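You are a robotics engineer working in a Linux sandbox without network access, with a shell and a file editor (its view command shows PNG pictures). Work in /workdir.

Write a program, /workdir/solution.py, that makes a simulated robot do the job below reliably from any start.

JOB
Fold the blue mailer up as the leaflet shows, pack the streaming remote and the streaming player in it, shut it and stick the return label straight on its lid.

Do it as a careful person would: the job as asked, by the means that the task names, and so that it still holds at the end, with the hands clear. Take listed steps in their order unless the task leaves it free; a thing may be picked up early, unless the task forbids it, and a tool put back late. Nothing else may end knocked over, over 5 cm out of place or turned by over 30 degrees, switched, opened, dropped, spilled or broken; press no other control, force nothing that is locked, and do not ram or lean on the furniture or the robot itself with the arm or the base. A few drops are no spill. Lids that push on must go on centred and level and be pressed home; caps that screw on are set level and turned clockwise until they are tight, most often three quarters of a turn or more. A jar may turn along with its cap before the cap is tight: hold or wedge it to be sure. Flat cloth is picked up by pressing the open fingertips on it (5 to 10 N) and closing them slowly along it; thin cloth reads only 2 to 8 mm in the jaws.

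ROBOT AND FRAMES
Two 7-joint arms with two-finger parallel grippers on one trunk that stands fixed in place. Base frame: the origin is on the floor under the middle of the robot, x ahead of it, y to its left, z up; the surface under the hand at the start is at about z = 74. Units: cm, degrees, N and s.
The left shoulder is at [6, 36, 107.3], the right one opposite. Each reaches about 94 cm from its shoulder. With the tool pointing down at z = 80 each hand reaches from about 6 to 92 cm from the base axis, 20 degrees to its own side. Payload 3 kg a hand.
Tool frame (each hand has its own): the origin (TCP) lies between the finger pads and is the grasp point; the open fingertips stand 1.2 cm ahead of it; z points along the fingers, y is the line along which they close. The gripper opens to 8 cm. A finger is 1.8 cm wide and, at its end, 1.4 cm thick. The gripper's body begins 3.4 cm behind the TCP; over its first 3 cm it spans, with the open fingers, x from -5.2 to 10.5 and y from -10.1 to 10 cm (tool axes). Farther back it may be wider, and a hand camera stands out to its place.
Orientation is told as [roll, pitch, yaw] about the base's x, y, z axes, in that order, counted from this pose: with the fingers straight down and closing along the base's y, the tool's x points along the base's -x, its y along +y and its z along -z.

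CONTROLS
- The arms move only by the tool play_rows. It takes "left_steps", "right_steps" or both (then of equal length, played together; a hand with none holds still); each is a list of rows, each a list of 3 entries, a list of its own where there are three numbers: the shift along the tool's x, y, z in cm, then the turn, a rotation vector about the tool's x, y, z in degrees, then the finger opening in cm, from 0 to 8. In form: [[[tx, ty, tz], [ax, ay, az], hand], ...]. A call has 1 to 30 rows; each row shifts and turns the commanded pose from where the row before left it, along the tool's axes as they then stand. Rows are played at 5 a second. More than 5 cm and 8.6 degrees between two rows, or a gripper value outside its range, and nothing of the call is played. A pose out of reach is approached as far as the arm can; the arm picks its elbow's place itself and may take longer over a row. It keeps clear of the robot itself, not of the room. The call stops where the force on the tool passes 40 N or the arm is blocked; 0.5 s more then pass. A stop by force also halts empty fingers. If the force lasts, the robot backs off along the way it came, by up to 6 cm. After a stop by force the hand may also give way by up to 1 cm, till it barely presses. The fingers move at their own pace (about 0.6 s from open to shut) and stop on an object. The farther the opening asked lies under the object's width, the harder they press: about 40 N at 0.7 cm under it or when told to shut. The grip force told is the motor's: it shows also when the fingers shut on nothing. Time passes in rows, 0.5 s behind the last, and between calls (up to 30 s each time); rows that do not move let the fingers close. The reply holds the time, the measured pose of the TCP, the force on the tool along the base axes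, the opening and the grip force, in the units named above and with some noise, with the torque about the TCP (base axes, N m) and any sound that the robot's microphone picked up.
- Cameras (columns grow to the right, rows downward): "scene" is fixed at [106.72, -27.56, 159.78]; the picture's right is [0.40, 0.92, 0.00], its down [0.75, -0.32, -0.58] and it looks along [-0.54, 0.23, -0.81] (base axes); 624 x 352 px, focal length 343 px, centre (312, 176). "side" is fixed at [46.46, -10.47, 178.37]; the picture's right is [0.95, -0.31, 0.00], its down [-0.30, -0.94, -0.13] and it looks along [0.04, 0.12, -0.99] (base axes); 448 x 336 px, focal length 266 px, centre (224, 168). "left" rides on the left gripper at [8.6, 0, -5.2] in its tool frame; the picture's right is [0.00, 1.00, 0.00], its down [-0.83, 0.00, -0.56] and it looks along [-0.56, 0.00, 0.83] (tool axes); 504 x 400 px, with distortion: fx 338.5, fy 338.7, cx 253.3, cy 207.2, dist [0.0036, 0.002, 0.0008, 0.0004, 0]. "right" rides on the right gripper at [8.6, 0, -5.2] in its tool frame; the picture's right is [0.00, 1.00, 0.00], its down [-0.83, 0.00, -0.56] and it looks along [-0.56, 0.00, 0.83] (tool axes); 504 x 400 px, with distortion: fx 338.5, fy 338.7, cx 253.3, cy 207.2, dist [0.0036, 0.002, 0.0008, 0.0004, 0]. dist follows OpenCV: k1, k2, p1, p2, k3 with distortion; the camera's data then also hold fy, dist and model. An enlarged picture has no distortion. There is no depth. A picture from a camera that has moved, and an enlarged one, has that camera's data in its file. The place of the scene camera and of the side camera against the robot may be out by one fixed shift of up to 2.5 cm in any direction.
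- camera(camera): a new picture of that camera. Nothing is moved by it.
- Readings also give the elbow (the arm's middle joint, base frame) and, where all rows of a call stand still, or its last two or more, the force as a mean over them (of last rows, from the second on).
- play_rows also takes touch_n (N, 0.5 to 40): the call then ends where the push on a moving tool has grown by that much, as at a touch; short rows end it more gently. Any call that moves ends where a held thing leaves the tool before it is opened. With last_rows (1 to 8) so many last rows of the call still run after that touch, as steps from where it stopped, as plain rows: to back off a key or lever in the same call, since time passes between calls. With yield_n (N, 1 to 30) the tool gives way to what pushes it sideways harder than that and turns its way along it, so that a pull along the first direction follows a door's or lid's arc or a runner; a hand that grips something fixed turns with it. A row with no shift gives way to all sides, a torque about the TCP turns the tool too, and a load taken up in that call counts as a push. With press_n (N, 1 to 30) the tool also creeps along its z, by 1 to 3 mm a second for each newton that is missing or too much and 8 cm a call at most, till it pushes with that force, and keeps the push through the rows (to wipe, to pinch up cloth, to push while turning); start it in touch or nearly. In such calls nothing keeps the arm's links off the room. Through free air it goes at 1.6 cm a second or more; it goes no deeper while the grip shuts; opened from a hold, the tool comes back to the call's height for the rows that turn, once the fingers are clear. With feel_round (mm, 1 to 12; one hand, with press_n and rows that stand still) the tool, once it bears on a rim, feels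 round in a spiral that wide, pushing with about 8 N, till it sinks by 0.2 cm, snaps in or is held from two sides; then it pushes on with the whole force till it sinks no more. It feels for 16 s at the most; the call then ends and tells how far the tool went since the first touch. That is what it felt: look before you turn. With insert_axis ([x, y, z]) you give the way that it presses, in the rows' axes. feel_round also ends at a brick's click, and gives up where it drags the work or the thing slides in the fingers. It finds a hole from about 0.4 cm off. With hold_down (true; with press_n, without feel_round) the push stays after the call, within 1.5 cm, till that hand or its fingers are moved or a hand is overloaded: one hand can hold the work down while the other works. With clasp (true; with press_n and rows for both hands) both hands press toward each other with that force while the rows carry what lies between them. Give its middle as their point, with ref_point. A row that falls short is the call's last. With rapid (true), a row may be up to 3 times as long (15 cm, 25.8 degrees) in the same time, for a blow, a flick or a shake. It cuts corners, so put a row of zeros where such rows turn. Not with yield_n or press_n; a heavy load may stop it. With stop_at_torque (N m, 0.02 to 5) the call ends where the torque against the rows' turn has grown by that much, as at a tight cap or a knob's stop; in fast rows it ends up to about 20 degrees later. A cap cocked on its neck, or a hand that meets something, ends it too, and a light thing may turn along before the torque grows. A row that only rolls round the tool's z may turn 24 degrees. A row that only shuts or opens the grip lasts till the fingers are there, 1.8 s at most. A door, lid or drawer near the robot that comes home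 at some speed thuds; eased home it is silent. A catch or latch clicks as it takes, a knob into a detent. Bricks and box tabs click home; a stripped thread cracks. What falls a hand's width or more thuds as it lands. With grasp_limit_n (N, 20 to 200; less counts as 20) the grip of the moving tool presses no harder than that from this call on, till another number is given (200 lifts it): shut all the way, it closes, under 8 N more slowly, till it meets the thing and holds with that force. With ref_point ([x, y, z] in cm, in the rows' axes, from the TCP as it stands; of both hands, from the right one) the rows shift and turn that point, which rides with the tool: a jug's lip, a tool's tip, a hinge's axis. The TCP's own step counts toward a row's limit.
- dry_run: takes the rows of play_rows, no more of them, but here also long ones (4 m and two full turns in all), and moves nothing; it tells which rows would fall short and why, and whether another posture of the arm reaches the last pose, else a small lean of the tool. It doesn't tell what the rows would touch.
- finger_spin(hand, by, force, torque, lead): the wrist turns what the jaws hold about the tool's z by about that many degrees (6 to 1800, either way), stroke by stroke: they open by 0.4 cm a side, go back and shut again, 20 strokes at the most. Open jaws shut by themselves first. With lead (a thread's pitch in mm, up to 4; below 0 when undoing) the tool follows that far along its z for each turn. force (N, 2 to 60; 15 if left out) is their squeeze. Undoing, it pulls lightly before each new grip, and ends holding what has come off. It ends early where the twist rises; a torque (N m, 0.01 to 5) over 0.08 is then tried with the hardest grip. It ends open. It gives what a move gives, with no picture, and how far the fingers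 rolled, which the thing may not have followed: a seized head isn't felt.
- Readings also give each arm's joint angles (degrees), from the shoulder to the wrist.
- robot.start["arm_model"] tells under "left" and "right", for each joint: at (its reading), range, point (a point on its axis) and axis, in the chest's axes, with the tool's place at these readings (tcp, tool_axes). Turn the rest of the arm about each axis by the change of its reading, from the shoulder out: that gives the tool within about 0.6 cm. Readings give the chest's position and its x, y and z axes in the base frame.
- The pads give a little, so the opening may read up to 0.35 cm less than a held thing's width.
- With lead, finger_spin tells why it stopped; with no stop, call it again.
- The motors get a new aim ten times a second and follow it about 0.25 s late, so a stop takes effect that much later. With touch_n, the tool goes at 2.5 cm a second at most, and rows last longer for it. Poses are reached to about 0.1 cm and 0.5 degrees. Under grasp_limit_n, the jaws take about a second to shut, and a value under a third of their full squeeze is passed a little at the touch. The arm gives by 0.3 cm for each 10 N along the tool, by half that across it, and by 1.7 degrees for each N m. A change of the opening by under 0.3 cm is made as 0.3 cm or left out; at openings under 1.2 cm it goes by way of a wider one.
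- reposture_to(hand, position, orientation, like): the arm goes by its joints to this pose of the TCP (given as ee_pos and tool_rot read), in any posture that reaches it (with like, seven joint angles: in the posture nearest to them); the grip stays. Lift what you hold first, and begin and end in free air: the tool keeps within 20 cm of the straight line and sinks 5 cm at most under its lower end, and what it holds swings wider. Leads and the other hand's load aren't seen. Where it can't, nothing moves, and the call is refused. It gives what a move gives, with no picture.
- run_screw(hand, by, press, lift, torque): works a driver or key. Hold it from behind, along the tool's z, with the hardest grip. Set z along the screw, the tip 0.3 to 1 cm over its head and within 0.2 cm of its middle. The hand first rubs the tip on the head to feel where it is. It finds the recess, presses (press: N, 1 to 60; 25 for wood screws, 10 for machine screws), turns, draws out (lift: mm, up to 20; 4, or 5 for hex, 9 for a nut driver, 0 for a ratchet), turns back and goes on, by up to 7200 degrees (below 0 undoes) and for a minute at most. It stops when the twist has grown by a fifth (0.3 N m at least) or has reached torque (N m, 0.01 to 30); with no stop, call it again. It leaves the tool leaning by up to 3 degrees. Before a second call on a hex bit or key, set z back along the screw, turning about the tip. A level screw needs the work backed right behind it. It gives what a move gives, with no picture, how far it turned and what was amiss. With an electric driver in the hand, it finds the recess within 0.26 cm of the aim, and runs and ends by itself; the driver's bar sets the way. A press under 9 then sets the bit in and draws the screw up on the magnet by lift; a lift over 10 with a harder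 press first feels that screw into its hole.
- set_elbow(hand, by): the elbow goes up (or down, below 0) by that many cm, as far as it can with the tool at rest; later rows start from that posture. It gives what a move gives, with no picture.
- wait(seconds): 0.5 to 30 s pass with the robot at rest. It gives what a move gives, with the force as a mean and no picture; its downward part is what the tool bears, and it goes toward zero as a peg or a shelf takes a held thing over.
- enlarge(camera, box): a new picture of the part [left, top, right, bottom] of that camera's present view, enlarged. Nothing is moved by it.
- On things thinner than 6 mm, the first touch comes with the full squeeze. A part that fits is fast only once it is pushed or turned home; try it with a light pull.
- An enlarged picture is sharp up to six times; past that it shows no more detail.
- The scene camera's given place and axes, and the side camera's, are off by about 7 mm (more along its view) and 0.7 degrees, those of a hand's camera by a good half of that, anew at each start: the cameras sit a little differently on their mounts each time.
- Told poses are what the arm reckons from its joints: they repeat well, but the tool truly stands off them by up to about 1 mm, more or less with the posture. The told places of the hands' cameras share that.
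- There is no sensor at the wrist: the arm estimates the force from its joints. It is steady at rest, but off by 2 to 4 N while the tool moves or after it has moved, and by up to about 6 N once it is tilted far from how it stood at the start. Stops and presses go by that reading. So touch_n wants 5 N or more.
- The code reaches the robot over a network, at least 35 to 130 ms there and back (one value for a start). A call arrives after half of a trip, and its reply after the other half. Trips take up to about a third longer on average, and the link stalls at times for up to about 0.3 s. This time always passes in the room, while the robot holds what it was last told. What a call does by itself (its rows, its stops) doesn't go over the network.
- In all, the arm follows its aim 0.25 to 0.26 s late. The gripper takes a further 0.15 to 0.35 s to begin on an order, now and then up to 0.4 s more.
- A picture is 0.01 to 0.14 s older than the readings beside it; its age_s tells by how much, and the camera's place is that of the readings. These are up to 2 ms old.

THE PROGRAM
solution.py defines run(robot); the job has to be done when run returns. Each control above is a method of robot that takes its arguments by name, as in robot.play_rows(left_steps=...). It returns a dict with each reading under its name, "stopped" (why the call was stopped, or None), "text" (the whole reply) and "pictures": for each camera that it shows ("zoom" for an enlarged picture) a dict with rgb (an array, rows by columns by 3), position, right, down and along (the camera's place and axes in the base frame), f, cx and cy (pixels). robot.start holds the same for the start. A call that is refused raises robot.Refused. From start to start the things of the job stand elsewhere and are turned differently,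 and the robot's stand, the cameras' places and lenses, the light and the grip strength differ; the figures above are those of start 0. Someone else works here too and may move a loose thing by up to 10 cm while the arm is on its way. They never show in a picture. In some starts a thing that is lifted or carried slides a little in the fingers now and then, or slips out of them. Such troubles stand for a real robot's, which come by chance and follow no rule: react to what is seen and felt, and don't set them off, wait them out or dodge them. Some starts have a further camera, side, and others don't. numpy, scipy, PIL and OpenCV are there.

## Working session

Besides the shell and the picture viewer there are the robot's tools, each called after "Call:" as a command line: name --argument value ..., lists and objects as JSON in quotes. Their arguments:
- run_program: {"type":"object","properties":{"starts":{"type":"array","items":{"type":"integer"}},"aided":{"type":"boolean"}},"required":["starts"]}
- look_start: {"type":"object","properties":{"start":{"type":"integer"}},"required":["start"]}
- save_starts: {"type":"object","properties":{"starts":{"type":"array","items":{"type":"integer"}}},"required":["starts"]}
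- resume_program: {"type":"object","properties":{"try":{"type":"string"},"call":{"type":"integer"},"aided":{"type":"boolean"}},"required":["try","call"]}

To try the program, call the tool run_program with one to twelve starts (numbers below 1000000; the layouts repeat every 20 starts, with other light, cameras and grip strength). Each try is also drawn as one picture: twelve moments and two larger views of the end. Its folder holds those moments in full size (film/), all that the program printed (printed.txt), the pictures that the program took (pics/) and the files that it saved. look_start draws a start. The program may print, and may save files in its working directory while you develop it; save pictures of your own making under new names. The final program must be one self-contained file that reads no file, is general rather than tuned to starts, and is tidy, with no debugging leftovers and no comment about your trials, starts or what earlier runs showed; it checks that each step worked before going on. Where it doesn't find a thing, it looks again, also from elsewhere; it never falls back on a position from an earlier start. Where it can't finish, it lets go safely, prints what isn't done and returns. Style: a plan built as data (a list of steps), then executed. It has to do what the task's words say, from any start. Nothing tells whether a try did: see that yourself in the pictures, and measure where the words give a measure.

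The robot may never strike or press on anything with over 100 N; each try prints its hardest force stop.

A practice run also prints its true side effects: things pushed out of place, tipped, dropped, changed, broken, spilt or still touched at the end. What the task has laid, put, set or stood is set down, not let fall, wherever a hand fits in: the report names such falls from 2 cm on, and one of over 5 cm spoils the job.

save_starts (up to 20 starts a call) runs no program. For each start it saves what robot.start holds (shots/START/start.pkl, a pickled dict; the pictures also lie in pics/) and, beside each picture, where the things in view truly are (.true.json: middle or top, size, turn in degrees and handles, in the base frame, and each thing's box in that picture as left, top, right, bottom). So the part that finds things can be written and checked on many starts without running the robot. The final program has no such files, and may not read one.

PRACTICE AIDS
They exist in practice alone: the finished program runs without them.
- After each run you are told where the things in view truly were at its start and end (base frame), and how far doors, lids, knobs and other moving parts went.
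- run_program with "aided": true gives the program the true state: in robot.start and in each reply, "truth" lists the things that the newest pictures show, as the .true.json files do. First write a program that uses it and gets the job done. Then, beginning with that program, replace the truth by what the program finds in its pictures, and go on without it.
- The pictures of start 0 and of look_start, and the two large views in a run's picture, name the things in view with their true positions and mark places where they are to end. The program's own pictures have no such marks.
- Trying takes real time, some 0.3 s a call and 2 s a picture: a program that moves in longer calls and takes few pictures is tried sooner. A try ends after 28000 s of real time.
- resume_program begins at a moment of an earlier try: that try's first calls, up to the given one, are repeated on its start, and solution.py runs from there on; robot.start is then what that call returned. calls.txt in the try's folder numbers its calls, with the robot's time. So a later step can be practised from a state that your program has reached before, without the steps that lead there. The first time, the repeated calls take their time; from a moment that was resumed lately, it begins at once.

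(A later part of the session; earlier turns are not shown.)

```bash
cd /workdir && sed -n 1,300p src/d_steps.py
```

```text
# ---------------------------------------------------------------- handling the mailer
# Places on the mailer are told in its own frame: u toward the lid, v to the left, z up from the table.

FINGER = 0.9        # half a finger's width
PAD = 1.8           # length of a finger's pad
RIM = 6.06          # height of the lid's hinge
DOUBLE = 0.95       # thickness of a locked side wall
LOCKED = {'outer': 90.0, 'top': 80.0, 'inner': 100.0, 'front ear': 90.0, 'back ear': 90.0}
LEFT_LIMIT = 37     # the hands fold to the right of this y; the things to pack wait beyond it
HIGH, UPRIGHT = (6.0, 3.8, 29), (3.1, 3.8, 0)                # holds on the front wall: along, height, lean
CORNER = vec(-2.9, 6.3, 6.35), ori(-44, 30, 134), 6.0        # a fingertip each on the front and the side wall
SIDE_TOP = vec(-3.4, 8.9, 6.6), rot(Y, -15) @ ori(-90, 30, 90), 0.0
ASIDE = vec(-3.9, 8.7, 6.85), ori(-90, 45, 90), 0.0          # on the side wall, clear of the closing lid


def through(*knots, pitch):
    """Rows of numbers that run through the knots, in steps of at most `pitch` in each column."""
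    rows = [np.array(knots[0], float)]
    for a, b in zip(knots, knots[1:]):
        n = int(np.max(np.abs(np.subtract(b, a)) / pitch)) + 1
        rows += list(np.linspace(a, b, n + 1)[1:])
    return rows


def way(*frames, pitch):
    """Frames that lead through the given ones."""
    return [Frame(r[:3], r[3]) for r in through(*[(*f.o, f.yaw) for f in frames], pitch=(pitch, pitch, pitch, 3.5 * pitch))[1:]]


def turned(pose, pivot, R):
    return pivot + R @ (pose[0] - pivot), R @ pose[1], pose[2]


class Flap:
    """A flap seen from its hinge: x runs along the hinge, y out along the flat flap."""

    def __init__(self, frame, length, flip=False):
        self.frame, self.length, self.flip = frame, length, flip

    def touch(self, out, z, lean, up=0.0):
        """The pose with the inward edge of the shut fingertips (or a point `up` their side) at (out, z)."""
        R = rot(X, -lean) @ ori(-90)
        return self.frame.pose(vec(0, out, z) - R @ vec(-FINGER, 0, -up), R @ rot(Z, 180 * self.flip), 0.0)

    def edge(self, angle, lean, up, off=0.0):
        """The pose with the flap's edge, at `angle`, lying `up` the side of the fingers."""
        c, s = cs(angle)
        return self.touch(self.length * c + off, 0.15 + self.length * s, lean, up)

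    def arc(self, *knots, pitch=2.5):
        """Poses that push the flap's outer face; each knot is (angle, radius, lean)."""
        rows = [(*cs(angle), radius, lean) for angle, radius, lean in through(*knots, pitch=(pitch, 1, 5))]
        return [self.touch(r * c + 0.15 * s, 0.15 + r * s - 0.15 * c, lean) for c, s, r, lean in rows]


class Bench:
    """What is known of the table and the mailer, and the ways to look at them."""

    def __init__(self, robot):
        self.robot, self.arms = robot, Arms(robot)
        self.mount = {h: np.zeros(6) for h in HANDS}
        self.shape = dict(FLAT)                     # the angles that the creases should have by now
        self.locked = {}                            # those that the locked walls hold fast
        self.state = None                           # the mailer as last seen: x, y, yaw and the creases' angles
        self.place = {}                             # where the other things were last seen
        self.edge = self.end = None                 # x of the table's near edge, y of its left end
        self.clear = TABLE + 22                     # a height at which the hands pass over everything

    @property
    def box(self):
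        return Frame((self.state['x'], self.state['y'], TABLE), self.state['yaw'])

    @box.setter
    def box(self, frame):
        self.state = {**self.state, 'x': frame.o[0], 'y': frame.o[1], 'yaw': frame.yaw}

    def is_locked(self, s):
        return ('outer', s) in self.locked

    def view(self, h):
        return View(h, self.robot.camera(camera=h)['pictures'][h], self.arms.reply, self.mount)

    def view_from(self, h, target, R=ori(0, 15, 0), distance=46):
        self.arms.travel(h, at(target, R, 8.0, LENS + distance * LENS_AXIS), TABLE + 28)
        return self.view(h)

    def park(self, *hands):
        for h in hands or HANDS:
            self.arms.park(h, self.clear + 2)

    def look(self, changed=()):
        """Find the mailer again with the parked hands' cameras; `changed` gives the angles expected of creases just worked."""
        fit = Fit(mailer_faces, [self.view(h) for h in HANDS if self.arms.parked(h)], *BLUE)
        rocks = len(fit.views) == 2 and self.shape['back'] < 30 < self.shape['front']      # the lid outweighs the floor
        fixed = {**self.locked, **({} if rocks else {'tilt': 0.0})}
        changed = {name: angle for name, angle in {'tilt': self.state['back'], **dict(changed)}.items() if name not in fixed}
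        score, found, before = fit.scorer(self.state), [], {**self.state, **fixed}
        guesses = sorted(({**before, **self.shape, **changed, **fixed}, {**before, **changed}), key=score, reverse=True)
        for guess, room, bend in ((guesses[0], 1.5, 8), (guesses[0], 6, 25), (guesses[1], 14, 25), (before, 14, 25)):
            spread = {'x': room, 'y': room, 'yaw': 2.5 * room, **{name: 40 if name in changed else bend for name in FLAT if name not in fixed}}
            near = fit.search(guess, spread)
            far = max([{**near, name: a} for name in changed for a in np.linspace(self.shape[name], changed[name], 9)] + [near], key=score)
            found.append(fit.refine(far if score(far) > score(near) + 4 else near, spread)[0])
            misfit = fit.misfit(max(found, key=score))
            if misfit < 7:
                break
        if misfit > 25:
            raise Trouble('the mailer is not to be made out')
        self.state = max(found, key=score)

    def find(self, h, slab, near, within):
        """Look for a thing around `near`, if need be from several places."""
        for off in ((0, 0, 0), (-9, 6 * SIDE[h], 0), (2, -9 * SIDE[h], 0)):
            self.place[slab] = find_slab([self.view_from(h, near + off)], slab, near, within)
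            if self.place[slab]:
                return self.place[slab]
        raise Trouble(slab.name + ' is not to be seen')

    def survey(self):
        """Find the blank, learn from it how the cameras sit on their mounts, and find the table's edge and the feeder."""
        self.park()
        views = [self.view(h) for h in HANDS]
        state = find_blank(views)
        middle = Frame((state['x'], state['y'], TABLE), state['yaw']).point((6, 0, 0)) if state else vec(55, 0, TABLE)
        for h, s in SIDE.items():
            target = vec(min(middle[0], 56), s * max(s * middle[1], -8), TABLE)
            views += [self.view_from(h, target), self.view_from(h, target, ori(-45 * s, 20, -45 * s), 44)]
            self.park(h)
        state = find_blank(views)
        if state is None:
            raise Trouble('the mailer is not to be seen')
        fit = Fit(mailer_faces, views, *BLUE)
        self.state, _ = fit.refine(state, {'x': 5, 'y': 5, 'yaw': 10}, HANDS, (3, 2, 1.5, 1, 0.6, 0.4, 0.3, 0.3))
        if fit.misfit(self.state) > 25:
            raise Trouble('the pictures of the mailer do not agree')
        self.edge = find_edge(views[2:], middle - 24 * X, X)
        corner = vec(self.edge + 14, 59, TABLE)
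        self.end = find_edge([self.view_from('left', corner - 10 * Y)], corner, -Y)
        self.find('right', LABEL, vec(self.edge + 20, -38, TABLE + FEEDER.height), 24)

    def lane(self, right, left):
        """The range of y in which the mailer leaves that much room to the feeder and to the left."""
        low = max(self.place[LABEL].sub((2.9, 0, 0), 0).point(FEEDER.corners())[:, 1].max() + right, -8)
        return low, max(LEFT_LIMIT - left, low + 1)


class Holds(Bench):
    """Ways to hold the mailer and to move it."""

    def on_side(self, s, tip, R, opening):
        """A pose given for the mailer's left side, mirrored if s is -1."""
        mirror = np.diag([1.0, s, 1.0])
        return self.box.pose(mirror @ tip, mirror @ R @ mirror, opening)

    def hold_down(self, h, pose, force):
        """Come down to the pose, first along the fingers, and keep pressing there."""
        self.arms.travel(h, shifted(pose, 1.5 * Z - 4 * pose[1][:, 2]), self.clear)
        self.arms.settle(h, shifted(pose, 1.5 * Z))
        self.arms.move(h, pose, step=0.15, rest=1)
        self.arms.move(h, pose, rest=10, press_n=force, hold_down=True, insert_axis=(-Z @ pose[1]).tolist())

    def hold_flap(self, force):
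        self.hold_down('left', self.on_side(1, vec(0, 17.5, 0.7), ori(-90, 20, 90), 7.0), force)

    def hold_rim(self, s, hold, force):
        self.hold_down(HAND[s], self.on_side(s, *hold), force)

    def let_up(self, h, by=4.0):
        self.arms.resync(h)
        pose = shifted(self.arms.pose[h], 1.5 * Z)
        self.arms.settle(h, [pose, shifted(pose, -by * pose[1][:, 2])], step=1.0)

    def pinch(self, h, pose, depth, thickness=0.3):
        """Come astride a wall along the fingers, which are open as the pose has it, and shut them on it."""
        arms = self.arms
        arms.travel(h, shifted(pose, -depth * pose[1][:, 2]), self.clear)
        arms.settle(h, pose, step=1.0)
        arms.move(h, [pose[:2] + (g,) for g in [*np.arange(pose[2] - 1, 1.5, -1), 1.2]])
        arms.grip(h, 0.0)
        if not -0.2 < arms.width(h) - thickness < 0.3:
            raise Trouble('the card is not between the fingers')

    def unpinch(self, h, opening=5.0, by=5.0):
        arms = self.arms
        arms.move(h, [arms.pose[h][:2] + (g,) for g in np.linspace(arms.width(h), opening, 6)[1:]], rest=2)
        arms.settle(h, shifted(arms.pose[h], -by * arms.pose[h][1][:, 2]), step=1.2)

    def pinch_front(self, s, grasp):
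        """Take the front wall by its faces, near its end s."""
        (along, height, lean), angle = grasp, self.state['front']
        self.held = float(np.clip(angle, 73, 90))
        fold = rot(Y, self.held - 90)
        pose = self.on_side(s, vec(FRONT, along, 0.15) + height * fold @ Z, fold @ ori(-90, lean, 90), 0.0)
        self.pinch(HAND[s], shifted(pose, height * (cs(min(angle, 90))[1] - cs(self.held)[1]) * Z, 5.0), 8.3 - height)
        self.arms.move(HAND[s], [shifted(pose, 0.4 * Z)] * 3 + [pose], step=0.2, rest=1)

    def lean_front(self, h, angle):
        pose, hinge = self.arms.pose[h], self.box.point((FRONT, 0, 0.15))
        self.arms.move(h, [turned(pose, hinge, rot(self.box.M[:, 1], a)) for a, in through((0,), (angle - self.held,), pitch=4)], rest=1)
        self.held = angle

    def astride_tuck(self, s, chain, opening=0.0):
        """The hand on the tuck flap's edge, with the creases of back wall, lid and tuck flap at the angles of the chain."""
        along, height, lean = self.grasp
        u, z = vec(BACK, 0.15) + vec(5.91, 10.47, height) @ np.transpose(cs(np.cumsum(chain)))
        return self.on_side(s, vec(u, along, z), rot(Y, 90 - sum(chain)) @ ori(-90, lean, 90), opening)

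    def pinch_tuck(self, s, grasp):
        self.chain, self.grasp = (self.state['back'], self.state['lid'], self.state['tuck']), grasp
        self.pinch(HAND[s], self.astride_tuck(s, self.chain, 8.0), 7 - grasp[1])

    def bend_lid(self, s, chain, n=12):
        """The poses in which the hand on the tuck flap brings the three creases to these angles."""
        rows, self.chain = np.linspace(self.chain, chain, n + 1)[1:], chain
        return [self.astride_tuck(s, r) for r in rows]

    def drag(self, goal):
        """Draw the flat blank over the table with a fingertip of each hand."""
        arms, start = self.arms, self.box
        cramped = np.linalg.norm(goal.point((0, 17.5, 0))[:2] - (6, 36)) < 37.5
        spots = {'left': (16.5, 6.5) if cramped else (0, 17.5), 'right': (0, -8.3)}

        def poses(box, z):
            return {h: box.pose(vec(*spots[h], z), ori(-90 * SIDE[h]), 0.0) for h in HANDS}

        for h in HANDS:
            arms.travel(h, poses(start, 1.5)[h], self.clear)
        arms.both(poses(start, 0.0), step=0.2, rest=2)
        shift = goal.o - start.o
        clear = Frame(start.o + (0.4 * min(shift[0], 0), max(shift[1], 0), 0), start.yaw)
        beyond = Frame(goal.o + shift * (0.06 + 0.5 / max(np.linalg.norm(shift), 0.7)), goal.yaw)      # the fingertips slip a little
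        arms.both({h: [poses(f, 0.0)[h] for f in way(start, clear, beyond, pitch=0.45)] for h in HANDS}, rest=1)
        arms.both(poses(beyond, 3.0), step=0.5)
        self.box = goal

    def slide(self, goal):
        """Draw the mailer over the table by a locked side wall, or else by its front wall."""
        arms, start, s = self.arms, self.box, -1 if self.is_locked(-1) and not self.is_locked(1) else 1
        if self.is_locked(s):
            self.pinch(HAND[s], self.on_side(s, vec(-2.6, 8.95, 4.2), rot(Y, -25) @ ori(), 5.0), 4.5, DOUBLE)
        else:
            self.pinch_front(s, UPRIGHT)
        tip, R, _ = arms.pose[HAND[s]]
        arms.move(HAND[s], [f.pose(start.local(tip), start.M.T @ R, 0.0) for f in way(start, goal, pitch=0.7)], rest=1, again=1)
        self.box = goal
        self.unpinch(HAND[s])

    def bring(self, room):
        """Have the mailer stand square where the next step has room."""
        low, high = self.lane(room.right, room.left)
        x, slack = (self.edge + 6.8, 0.6) if room.at_edge else (min(55, self.edge + 27), 2.0)
        goal = Frame((x, np.clip(0, low + 0.5, high - 0.5), TABLE), 0)
        for _ in range(4):
            if abs(self.state['x'] - x) < slack and low - 0.5 < self.state['y'] < high + 0.5 and abs(self.state['yaw']) < 4:
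                return
            (self.drag if self.state['back'] < 30 else self.slide)(goal)
            self.park()
            self.look()
        raise Trouble('the mailer does not come to its place')


class Folding(Holds):

    def raise_front(self):
        """One finger holds the floor while the other, beyond the table's edge, rolls the wall up."""
        arms, h, inner = self.arms, 'left', 2.0

        def pose(lean, opening, z=-0.8, back=0.0):
            heel = 1.4 * (lean > 0)
            place = (FRONT + inner + heel - back, -6, z)
            return self.box.pose(*at(place, ori(-90, lean, 0), opening, (0, opening / 2 + heel, 0)))

        def bearing(angle):
            """The pose with the upper corner of the outer pad on the wall, 5 cm from its crease."""
            leans = np.arange(-17, 30.1, 0.5)
            (c, s), (cos, sin), heel = cs(leans), cs(angle), 1.4 * (leans > 0)
            u, z = inner + heel + PAD * s, PAD * c
            span = (u * sin + z * cos + 0.15) / np.maximum(c * sin - s * cos, 1e-3)
            k = np.argmin(np.abs((z + span * s) * sin - (u - span * c) * cos - 5.0))
            return pose(leans[k], float(np.clip(span[k] - heel[k], 1.4, 8)))

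        arms.travel(h, pose(-17, 8, 6, 1.6), self.clear)
        arms.move(h, [pose(-17, 8, 0.9, 1.6), pose(-17, 8, 0.7)], step=0.8)
        arms.move(h, pose(-17, 8), step=0.2, rest=1)
        arms.move(h, pose(-17, 7.2), rest=3)
        for angles in (range(4, 61, 3), range(61, 92, 3), range(94, 119, 3)):
            arms.move(h, [bearing(a) for a in angles], rest=2)
        arms.move(h, [pose(*r) for r in through((30, 1.6, -0.8), (28, 5, -0.2), (18, 8, 0.5), pitch=(2, 0.5, 1))], rest=2)
        arms.settle(h, pose(18, 8, 7), step=1.0)

    def draw_floor(self, x, u, opening):
        """Press on the floor at `u` with the left hand, draw the blank to this x and turn its lid toward the right arm."""
        arms, h = self.arms, 'left'
        for _ in range(7):
            start, (tip, R, _) = self.box, arms.pose[h]
            if np.linalg.norm(start.local(tip) - (u, -3, 0)) > 1.2:
                tip, R, _ = press = start.pose(vec(u, -3, -0.05), ori(-90), opening)
                arms.rise(h, TABLE + 3)
```

```bash
cd /workdir && sed -n 301,600p src/d_steps.py
```

```text
                arms.travel(h, shifted(press, 3 * Z), self.clear if arms.parked(h) else TABLE)
                arms.move(h, press, step=0.25, rest=1)
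            goal = Frame((np.clip(x, start.o[0] - 8, start.o[0] + 6), start.o[1], TABLE), -9)
            arms.move(h, [f.pose(start.local(tip), start.M.T @ R, opening) for f in way(start, goal, pitch=0.4)], rest=1, again=2)
            self.box = goal
            self.look()
            if abs(self.state['x'] - x) < 0.4:
                return

    def bend_back(self):
        """Tip the blank over the table's edge so that the lid rises, get under it and bend it up."""
        arms, h = self.arms, 'left'
        self.draw_floor(self.edge + 1, 0, 6.0)
        tipped = [turned(arms.pose[h], vec(self.edge + 0.5, 0, TABLE), rot(Y, -a)) for a in range(13)]
        arms.move(h, tipped, rest=1)
        lid = Flap(self.box.sub((BACK, -4, 0), -90), 21.66, flip=True)
        arms.travel('right', lid.edge(7, 18, 1.5, 1.5), self.clear)
        arms.move('right', [lid.edge(7, 18, 1.5), lid.edge(14, 20, 2.2)], step=0.5)
        arms.both({h: tipped[::-1], 'right': arms.pose['right']}, rest=1, again=2)
        lift = [lid.edge(a, 20 + (a - 14) * 0.25, 2.2, -0.3) for a in range(14, 53, 2)]
        arms.both({h: tipped[0], 'right': lift + lift[::-2] + [lid.edge(12, 18, 2.2, 1.5)]}, again=2)
        self.park('right')
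        self.look({'back': 13, 'lid': 6})
        self.draw_floor(max(self.edge + 2, 39.5), -1.4, 3.0)
        self.check_lid_edge()
        self.let_up(h, 7)

    def check_lid_edge(self):
        if self.state['back'] + 0.7 * self.state['lid'] < 8:
            raise Trouble("there is no room for a finger under the lid's edge")

    def raise_back(self):
        """Get under the lid's edge again and fold the back wall far over."""
        arms, h = self.arms, 'right'
        self.hold_flap(20)
        self.look({'back': 8, 'lid': 5})
        self.check_lid_edge()
        lid = Flap(self.box.sub((BACK, -3, 0), -90), 21.66, flip=True)
        arms.travel(h, lid.edge(7, 16, 1.5, 1.5), self.clear)
        arms.move(h, lid.edge(7, 16, 1.5), step=0.5)
        arms.move(h, [lid.edge(a, 16 + (a - 8) * 0.22, 2.2, -0.3) for a in np.arange(10, 63, 2.5)])
        knots = (64, 19.3, 28), (100, 18.6, 30), (112, 13, 30), (130, 13, 15), (149, 13, 15)
        arms.move(h, lid.arc(*knots), rest=2)
        arms.move(h, lid.arc(*knots[:1:-1], (95, 19, 30), (66, 19.5, 28), (62, 25, 15), pitch=4))
        self.let_up('left')

    def crease_front(self):
        """Fold the front wall flat in, so that it springs back to upright."""
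        self.hold_flap(20)
        push = Flap(self.box.sub((FRONT, -4, 0), 90), 5.8).arc((35, 5, 0), (168, 5, 0), pitch=3)
        self.arms.travel('right', push[0], self.clear)
        self.arms.play({'right': push}, rest=2, touch_n=30, again=4)
        reached = np.argmin([np.linalg.norm(pose[0] - self.arms.measured('right')[0]) for pose in push])
        self.arms.move('right', push[max(reached - 2, 9):8:-2], again=1)
        self.let_up('left')

    def fold_ears(self, s):
        self.pinch_front(-s, HIGH)
        self.lean_front(HAND[-s], 86)
        self.fold_back_ear(s)
        self.fold_front_ear(s)
        self.park(HAND[s])
        self.unpinch(HAND[-s])

    def fold_back_ear(self, s):
        """Turn the ear in with the rear pad, passing under the lid's wing."""
        arms, h, wall = self.arms, HAND[s], rot(Y, 90 - self.state['back'])

        def pose(angle, radius, yaw, lean, opening, z, tilt):
            c, n = cs(angle)
            edge = -FINGER * np.clip((angle - 90) / 30, 0, 1)
            place = vec(BACK, 9, 0.15) + wall @ vec(0.15 * c - radius * n, radius * c + 0.15 * n, z)
            return self.on_side(s, *at(place, rot(X, -tilt) @ ori(yaw - 90, lean, yaw + 90), opening, (edge, opening / 2, 0)))

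        knots = ((-22, 4.4, 0, 25, 8, 1.4, 0), (0, 3.9, 0, 25, 8, 1.2, 0), (25, 4, 32, 20, 8, 1.2, 0), (50, 4, 60, 9, 6.5, 1.3, 0),
                 (75, 4, 78, 7, 3.5, 1.8, 10), (100, 4, 85, 7, 2, 2.3, 22), (122, 3.9, 88, 7, 1.8, 2.5, 26), (170, 3.9, 90, 7, 1.8, 2.5, 26))
        back = knots[-1], knots[-2], (85, 4, 85, 7, 3, 3, 20), (80, 4, 85, 7, 3, 7.5, 15)
        start, out = pose(*knots[0]), s * self.box.M[:, 1]
        arms.travel(h, shifted(start, 3.5 * out + 5 * Z), self.clear)
        arms.move(h, [shifted(start, 2 * out), start], step=1.0)
        arms.move(h, [pose(*r) for r in through(*knots, pitch=(5, 1, 6, 5, 1, 1, 4))], rest=1)
        arms.move(h, [pose(*r) for r in through(*back, pitch=(8, 1, 6, 5, 1, 1, 4))])

    def fold_front_ear(self, s):
        """Turn the ear in with the shut fingers."""
        arms, h, wall = self.arms, HAND[s], rot(Y, self.held - 90)

        def pose(angle, z):
            c, n = cs(angle)
            off = 0.15 + 1.4 * abs(c) + FINGER * abs(n)
            place = vec(FRONT, 9, 0.15) + wall @ vec(3.5 * n - off * c, 3.5 * c + off * n, z)
            return self.on_side(s, place, ori(-90, 12, 90), 0.0)

        arms.travel(h, pose(-75, 8), self.clear)
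        arms.move(h, pose(-75, 2.2), step=1.0)
        arms.move(h, [pose(*r) for r in through((-75, 2.2), (145, 2.2), pitch=(5, 1))], rest=1)
        arms.move(h, [pose(*r) for r in through((145, 2.2), (70, 2.2), (50, 4), (50, 8), pitch=(8, 1))])

    def raise_side(self, s):
        """Roll the mailer so that the side flap leaves the table, get a pad under it and stand it up."""
        arms, h, holder = self.arms, HAND[s], HAND[-s]

        def pose(angle, radius, lean, opening):
            c, n = cs(angle)
            place = vec(-0.3, SIDE_FOLD + radius * c + 0.15 * n, 0.15 + radius * n - 0.15 * c)
            return self.on_side(s, *at(place, ori(0, lean, 90), opening, (0, opening / 2, -PAD)))

        self.pinch_front(-s, HIGH)
        if not self.is_locked(-s):
            self.lean_front(holder, 80)
        rolled = [turned(arms.pose[holder], self.box.point((0, -SIDE_FOLD * s, 0)), rot(self.box.M[:, 0], s * a)) for a in range(8)]
        arms.move(holder, rolled, rest=1)
        start, out = pose(15, 11.6, 38, 8), 2.5 * s * self.box.M[:, 1]
        knots = (19, 11.3, 38, 8), (45, 10.3, 32, 6), (70, 10, 20, 3.5), (96, 10, 10, 2.5)
        arms.travel(h, shifted(start, out + 3 * Z), self.clear)
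        arms.move(h, [shifted(start, out - 0.4 * Z), shifted(start, -0.4 * Z), pose(*knots[0])], step=0.5)
        arms.move(holder, rolled[::-1], rest=1)
        arms.move(h, [pose(*r) for r in through(*knots, pitch=(3, 1, 5, 1))], rest=1)
        arms.move(h, [pose(*r) for r in through(knots[3], knots[2], (40, 11, 25, 7), (40, 17, 25, 7), pitch=(5, 1.5, 5, 1))])
        self.park(h)
        if not self.is_locked(-s):
            self.lean_front(holder, 90)
        self.unpinch(holder)

    def roll_inner(self, s, meanwhile=lambda n: {}):
        """Stand the side flap up again and roll its inner wall over the ears."""
        arms, h = self.arms, HAND[s]

        def pose(outer, inner, radius, lean):
            (a, b), (c, n), (cos, sin) = cs(outer), cs(outer + inner), cs(lean)
            half = cs(outer + inner / 2)
            top = vec(SIDE_FOLD + 5.91 * a + 0.66 * half[0], 0.15 + 5.91 * b + 0.66 * half[1])
            v, z = top + radius * vec(c, n) + (0.15 + 1.4 * max(0, n * cos + c * sin)) * vec(n, -c)
            opening = 5.2 if inner < 85 else min(5.2, (SIDE_FOLD + 0.15 - v) / cos)
            return self.on_side(s, *at((-1.6, v, z), rot(Y, -8) @ ori(0, lean, 90), opening, (0, -opening / 2, 0)))

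        def sweep(*knots):
            return [pose(*r) for r in through(*knots, pitch=(3, 4, 1, 3))]

        arms.clicks = 0
        arms.travel(h, shifted(pose(28, 0, 5.5, 28), self.box.M @ vec(0, 2 * s, 5)), self.clear)
        arms.move(h, sweep((28, 0, 5.5, 28), (60, 0, 4.2, 28), (90, 10, 3.8, 28)), rest=2)
        arms.move(h, sweep((90, 10, 3.8, 28), (90, 70, 3.6, 28)), rest=2)
        over = sweep((90, 70, 3.6, 28), (90, 100, 3.6, 25))
        arms.both({h: over, **meanwhile(len(over))}, step=0.6, rest=2)
        arms.move(h, sweep((90, 100, 3.6, 25), (90, 135, 3.6, 15)), rest=2)

    def latch(self, s):
        """Squeeze the double wall and rock the hand, which walks the tabs over the floor into their slots."""
        arms, h = self.arms, HAND[s]

        def pose(z, gap, lean, opening=None):
            tip, R, _ = at((-1.6, SIDE_FOLD + 0.15, z), rot(Y, -8) @ ori(0, lean, 90), gap, (0, gap / 2, 0))
            return self.on_side(s, tip, R, gap if opening is None else opening)

        arms.move(h, [pose(3.4, 4, 6)] + [pose(1.9, gap, 0) for gap in (4, 3.4, 2.8, 2.2)], step=0.4)
        for lean in (0, 6, 12, 16, 8) + (0, 6, 13, 6) * 6:
            width = min(arms.width(h), 2.4)
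            arms.move(h, pose(1.9, max(width - 0.35, DOUBLE), lean, max(width - 0.8, 0)), turn=2, rest=2)
            if lean == 0 and arms.width(h) < DOUBLE + 0.08:
                if arms.clicks < 2:
                    arms.play({h: pose(1.4, DOUBLE, -4, 0)}, step=0.1, rest=2, touch_n=20)
                    arms.move(h, pose(1.9, DOUBLE, 0, 0), step=0.2, rest=1)
                if arms.clicks >= 2:
                    self.locked.update({(name, s): angle for name, angle in LOCKED.items()})
                    return
        raise Trouble('the tabs have not clicked home')

    def lock_right(self):
        """The left hand holds the back wall upright by the tuck flap, while the right one locks its side."""
        if self.is_locked(-1):
            return
        self.pinch_tuck(1, (5.4, 3.0, 25))
        self.roll_inner(-1, lambda n: {'left': self.bend_lid(1, (93, 16, 7), n)})
        self.arms.move('left', self.bend_lid(1, (90, -2, 3)), rest=1)
        self.latch(-1)
        self.arms.move('left', self.bend_lid(1, (90, -26, 10)), rest=1)
        self.unpinch('left')
        self.park('left')
        self.unpinch('right', 3.5, 6)

    def lock_left(self):
        if self.is_locked(1):
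            return
        self.hold_rim(-1, SIDE_TOP, 15)
        self.roll_inner(1)
        self.latch(1)
        self.locked.update(front=90.0, back=90.0)
        self.let_up('right')
        self.park('right')
        self.unpinch('left', 3.5, 6)

    def fold_wing(self, s):
        """Turn the lid's wing in with the shut fingers, pushing near the lid's hinge."""
        arms, h, lid = self.arms, HAND[s], rot(Y, -self.state['lid'])

        def pose(angle, radius, yaw, off=0.0):
            (c, n), R = cs(angle), rot(Z, yaw) @ ori(-90, 55, 90)
            normal = vec(c, n, 0)
            off += 0.15 + np.abs(normal @ R[:, :2]) @ (FINGER, 1.4)
            return self.on_side(s, vec(BACK, 8.2, RIM) + lid @ (vec(-n, c, 0) * radius + off * normal + 4.5 * Z), lid @ R, 0.0)

        self.hold_rim(-s, CORNER, 25)
        arms.travel(h, pose(0, 7.5, 0, 1.0), self.clear)
        arms.move(h, pose(0, 3.4, 0, 1.0), step=1.0)
        knots = (0, 3.4, 0), (60, 3.9, 10), (100, 3.9, 15), (140, 3.7, 25), (185, 3.5, 30)
        arms.move(h, [pose(*r) for r in through(*knots, pitch=(4, 1, 5))], rest=1)
        arms.move(h, [pose(*r) for r in through((185, 3.5, 30, 0), (100, 3.9, 15, 0), (70, 3.9, 10, 0.5), (70, 3.9, 10, 4), pitch=(8, 1, 5, 1))])
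        self.park(h)
        self.let_up(HAND[-s])

    def crease_tuck(self):
        """Fold the tuck flap in while the same grip bends the lid back, out of the way."""
        self.hold_rim(1, ASIDE, 18)
        self.pinch_tuck(-1, (3.0, 1.0, 0))
        for chain in ((88, -15, 30), (88, -40, 60), (88, -70, 90), (88, -100, 117), (88, -60, 62)):
            self.arms.move('right', self.bend_lid(-1, chain), rest=1)
        self.unpinch('right')
        self.park('right')
        self.let_up('left')

    def on_lid(self, lid, below, tuck=None):
        """A point on the lid's outer face, `below` its front crease, or as far down the tuck flap."""
        def along(angle, length, off):
            c, n = cs(angle)
            return vec(off * c - length * n, 0, length * c + off * n)

        return vec(BACK, 0, RIM) + along(lid, 10.47, 0) + (along(lid, -below, 0.15) if tuck is None else along(lid + tuck, below, 0.15))

    def bring_lid_over(self):
        """Push the lid down from behind with the side of the fingers, which sets its crease."""
        arms, h = self.arms, 'left'

        def pose(lid):
            place, up = (self.on_lid(lid, 1.6), 0) if lid > 0 else (self.on_lid(lid, 0), 1.6)
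            return self.box.pose(*at(place + 2 * Y, ori(0, np.interp(lid, (-35, 0), (10, 0)), 0), 4.0, (FINGER, 0, -up)))

        self.hold_rim(-1, ASIDE, 15)
        start = shifted(pose(self.state['lid']), 2 * self.box.M[:, 0])
        arms.travel(h, shifted(start, 7 * Z), self.clear)
        arms.move(h, start, step=1.0)
        arms.move(h, [pose(a) for a, in through((self.state['lid'],), (0,), (38,), pitch=3)], rest=1)
        arms.move(h, [pose(a) for a in range(34, -24, -4)])
        self.park(h)
        self.let_up('right')

    def tuck_in(self):
        """Turn the tuck flap in between the fingers, lead it behind the front wall and press the lid home."""
        arms, h = self.arms, 'left'

        def pose(lid, below, pitch, opening):
            return self.box.pose(*at(self.on_lid(lid, below) + Y, rot(Y, -pitch) @ ori(-90), opening, (0, opening / 2, 0)))

        def astride(lid, below, tuck):
            u, _, z = self.on_lid(lid, below) - self.on_lid(lid, 3.8, tuck)
            return pose(lid, below, np.degrees(np.arctan2(z, u)), np.hypot(u, z))

        def sweep(shape, *knots):
            return [shape(*r) for r in through(*knots, pitch=(2, 0.3, 3, 0.5)[:len(knots[0])])]

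        self.hold_rim(-1, ASIDE, 15)
        arms.travel(h, shifted(pose(-20, 1.5, -18, 8), 7 * Z), self.clear)
        knots = (-20, 1.5, -18, 8), (-5, 2.3, -18, 8), (38, 2.3, -20, 8), (38, 2.6, -28, 7.4), (38, 4.4, -32, 7.6)
        arms.move(h, sweep(pose, *knots), step=0.8, rest=1)
        arms.move(h, sweep(astride, (38, 4.4, 50), (38, 4.8, 70), (38, 6, 95), (38, 6, 121)), rest=1)
        arms.resync('right')
        arms.move('right', shifted(arms.pose['right'], self.box.M @ vec(-1, -8, 4)), step=1.5)
        self.park('right')
        arms.move(h, sweep(astride, (38, 6, 121), (60, 6, 123), (70, 6, 123)), rest=1)
        arms.move(h, sweep(pose, (70, 6, 19, 5.3), (70, 6, 10, 7), (73, 6, -8, 8)), rest=1)
        self.let_up(h, 6)

    def press_lid(self):
        self.arms.travel('left', self.box.pose(vec(-3.5, 0, 11), ori(), 6.0), self.clear)
        self.arms.move('left', self.box.pose(vec(-3.5, 0, RIM - 0.15), ori(), 6.0), step=0.3, rest=2)
        self.let_up('left', 6)
```

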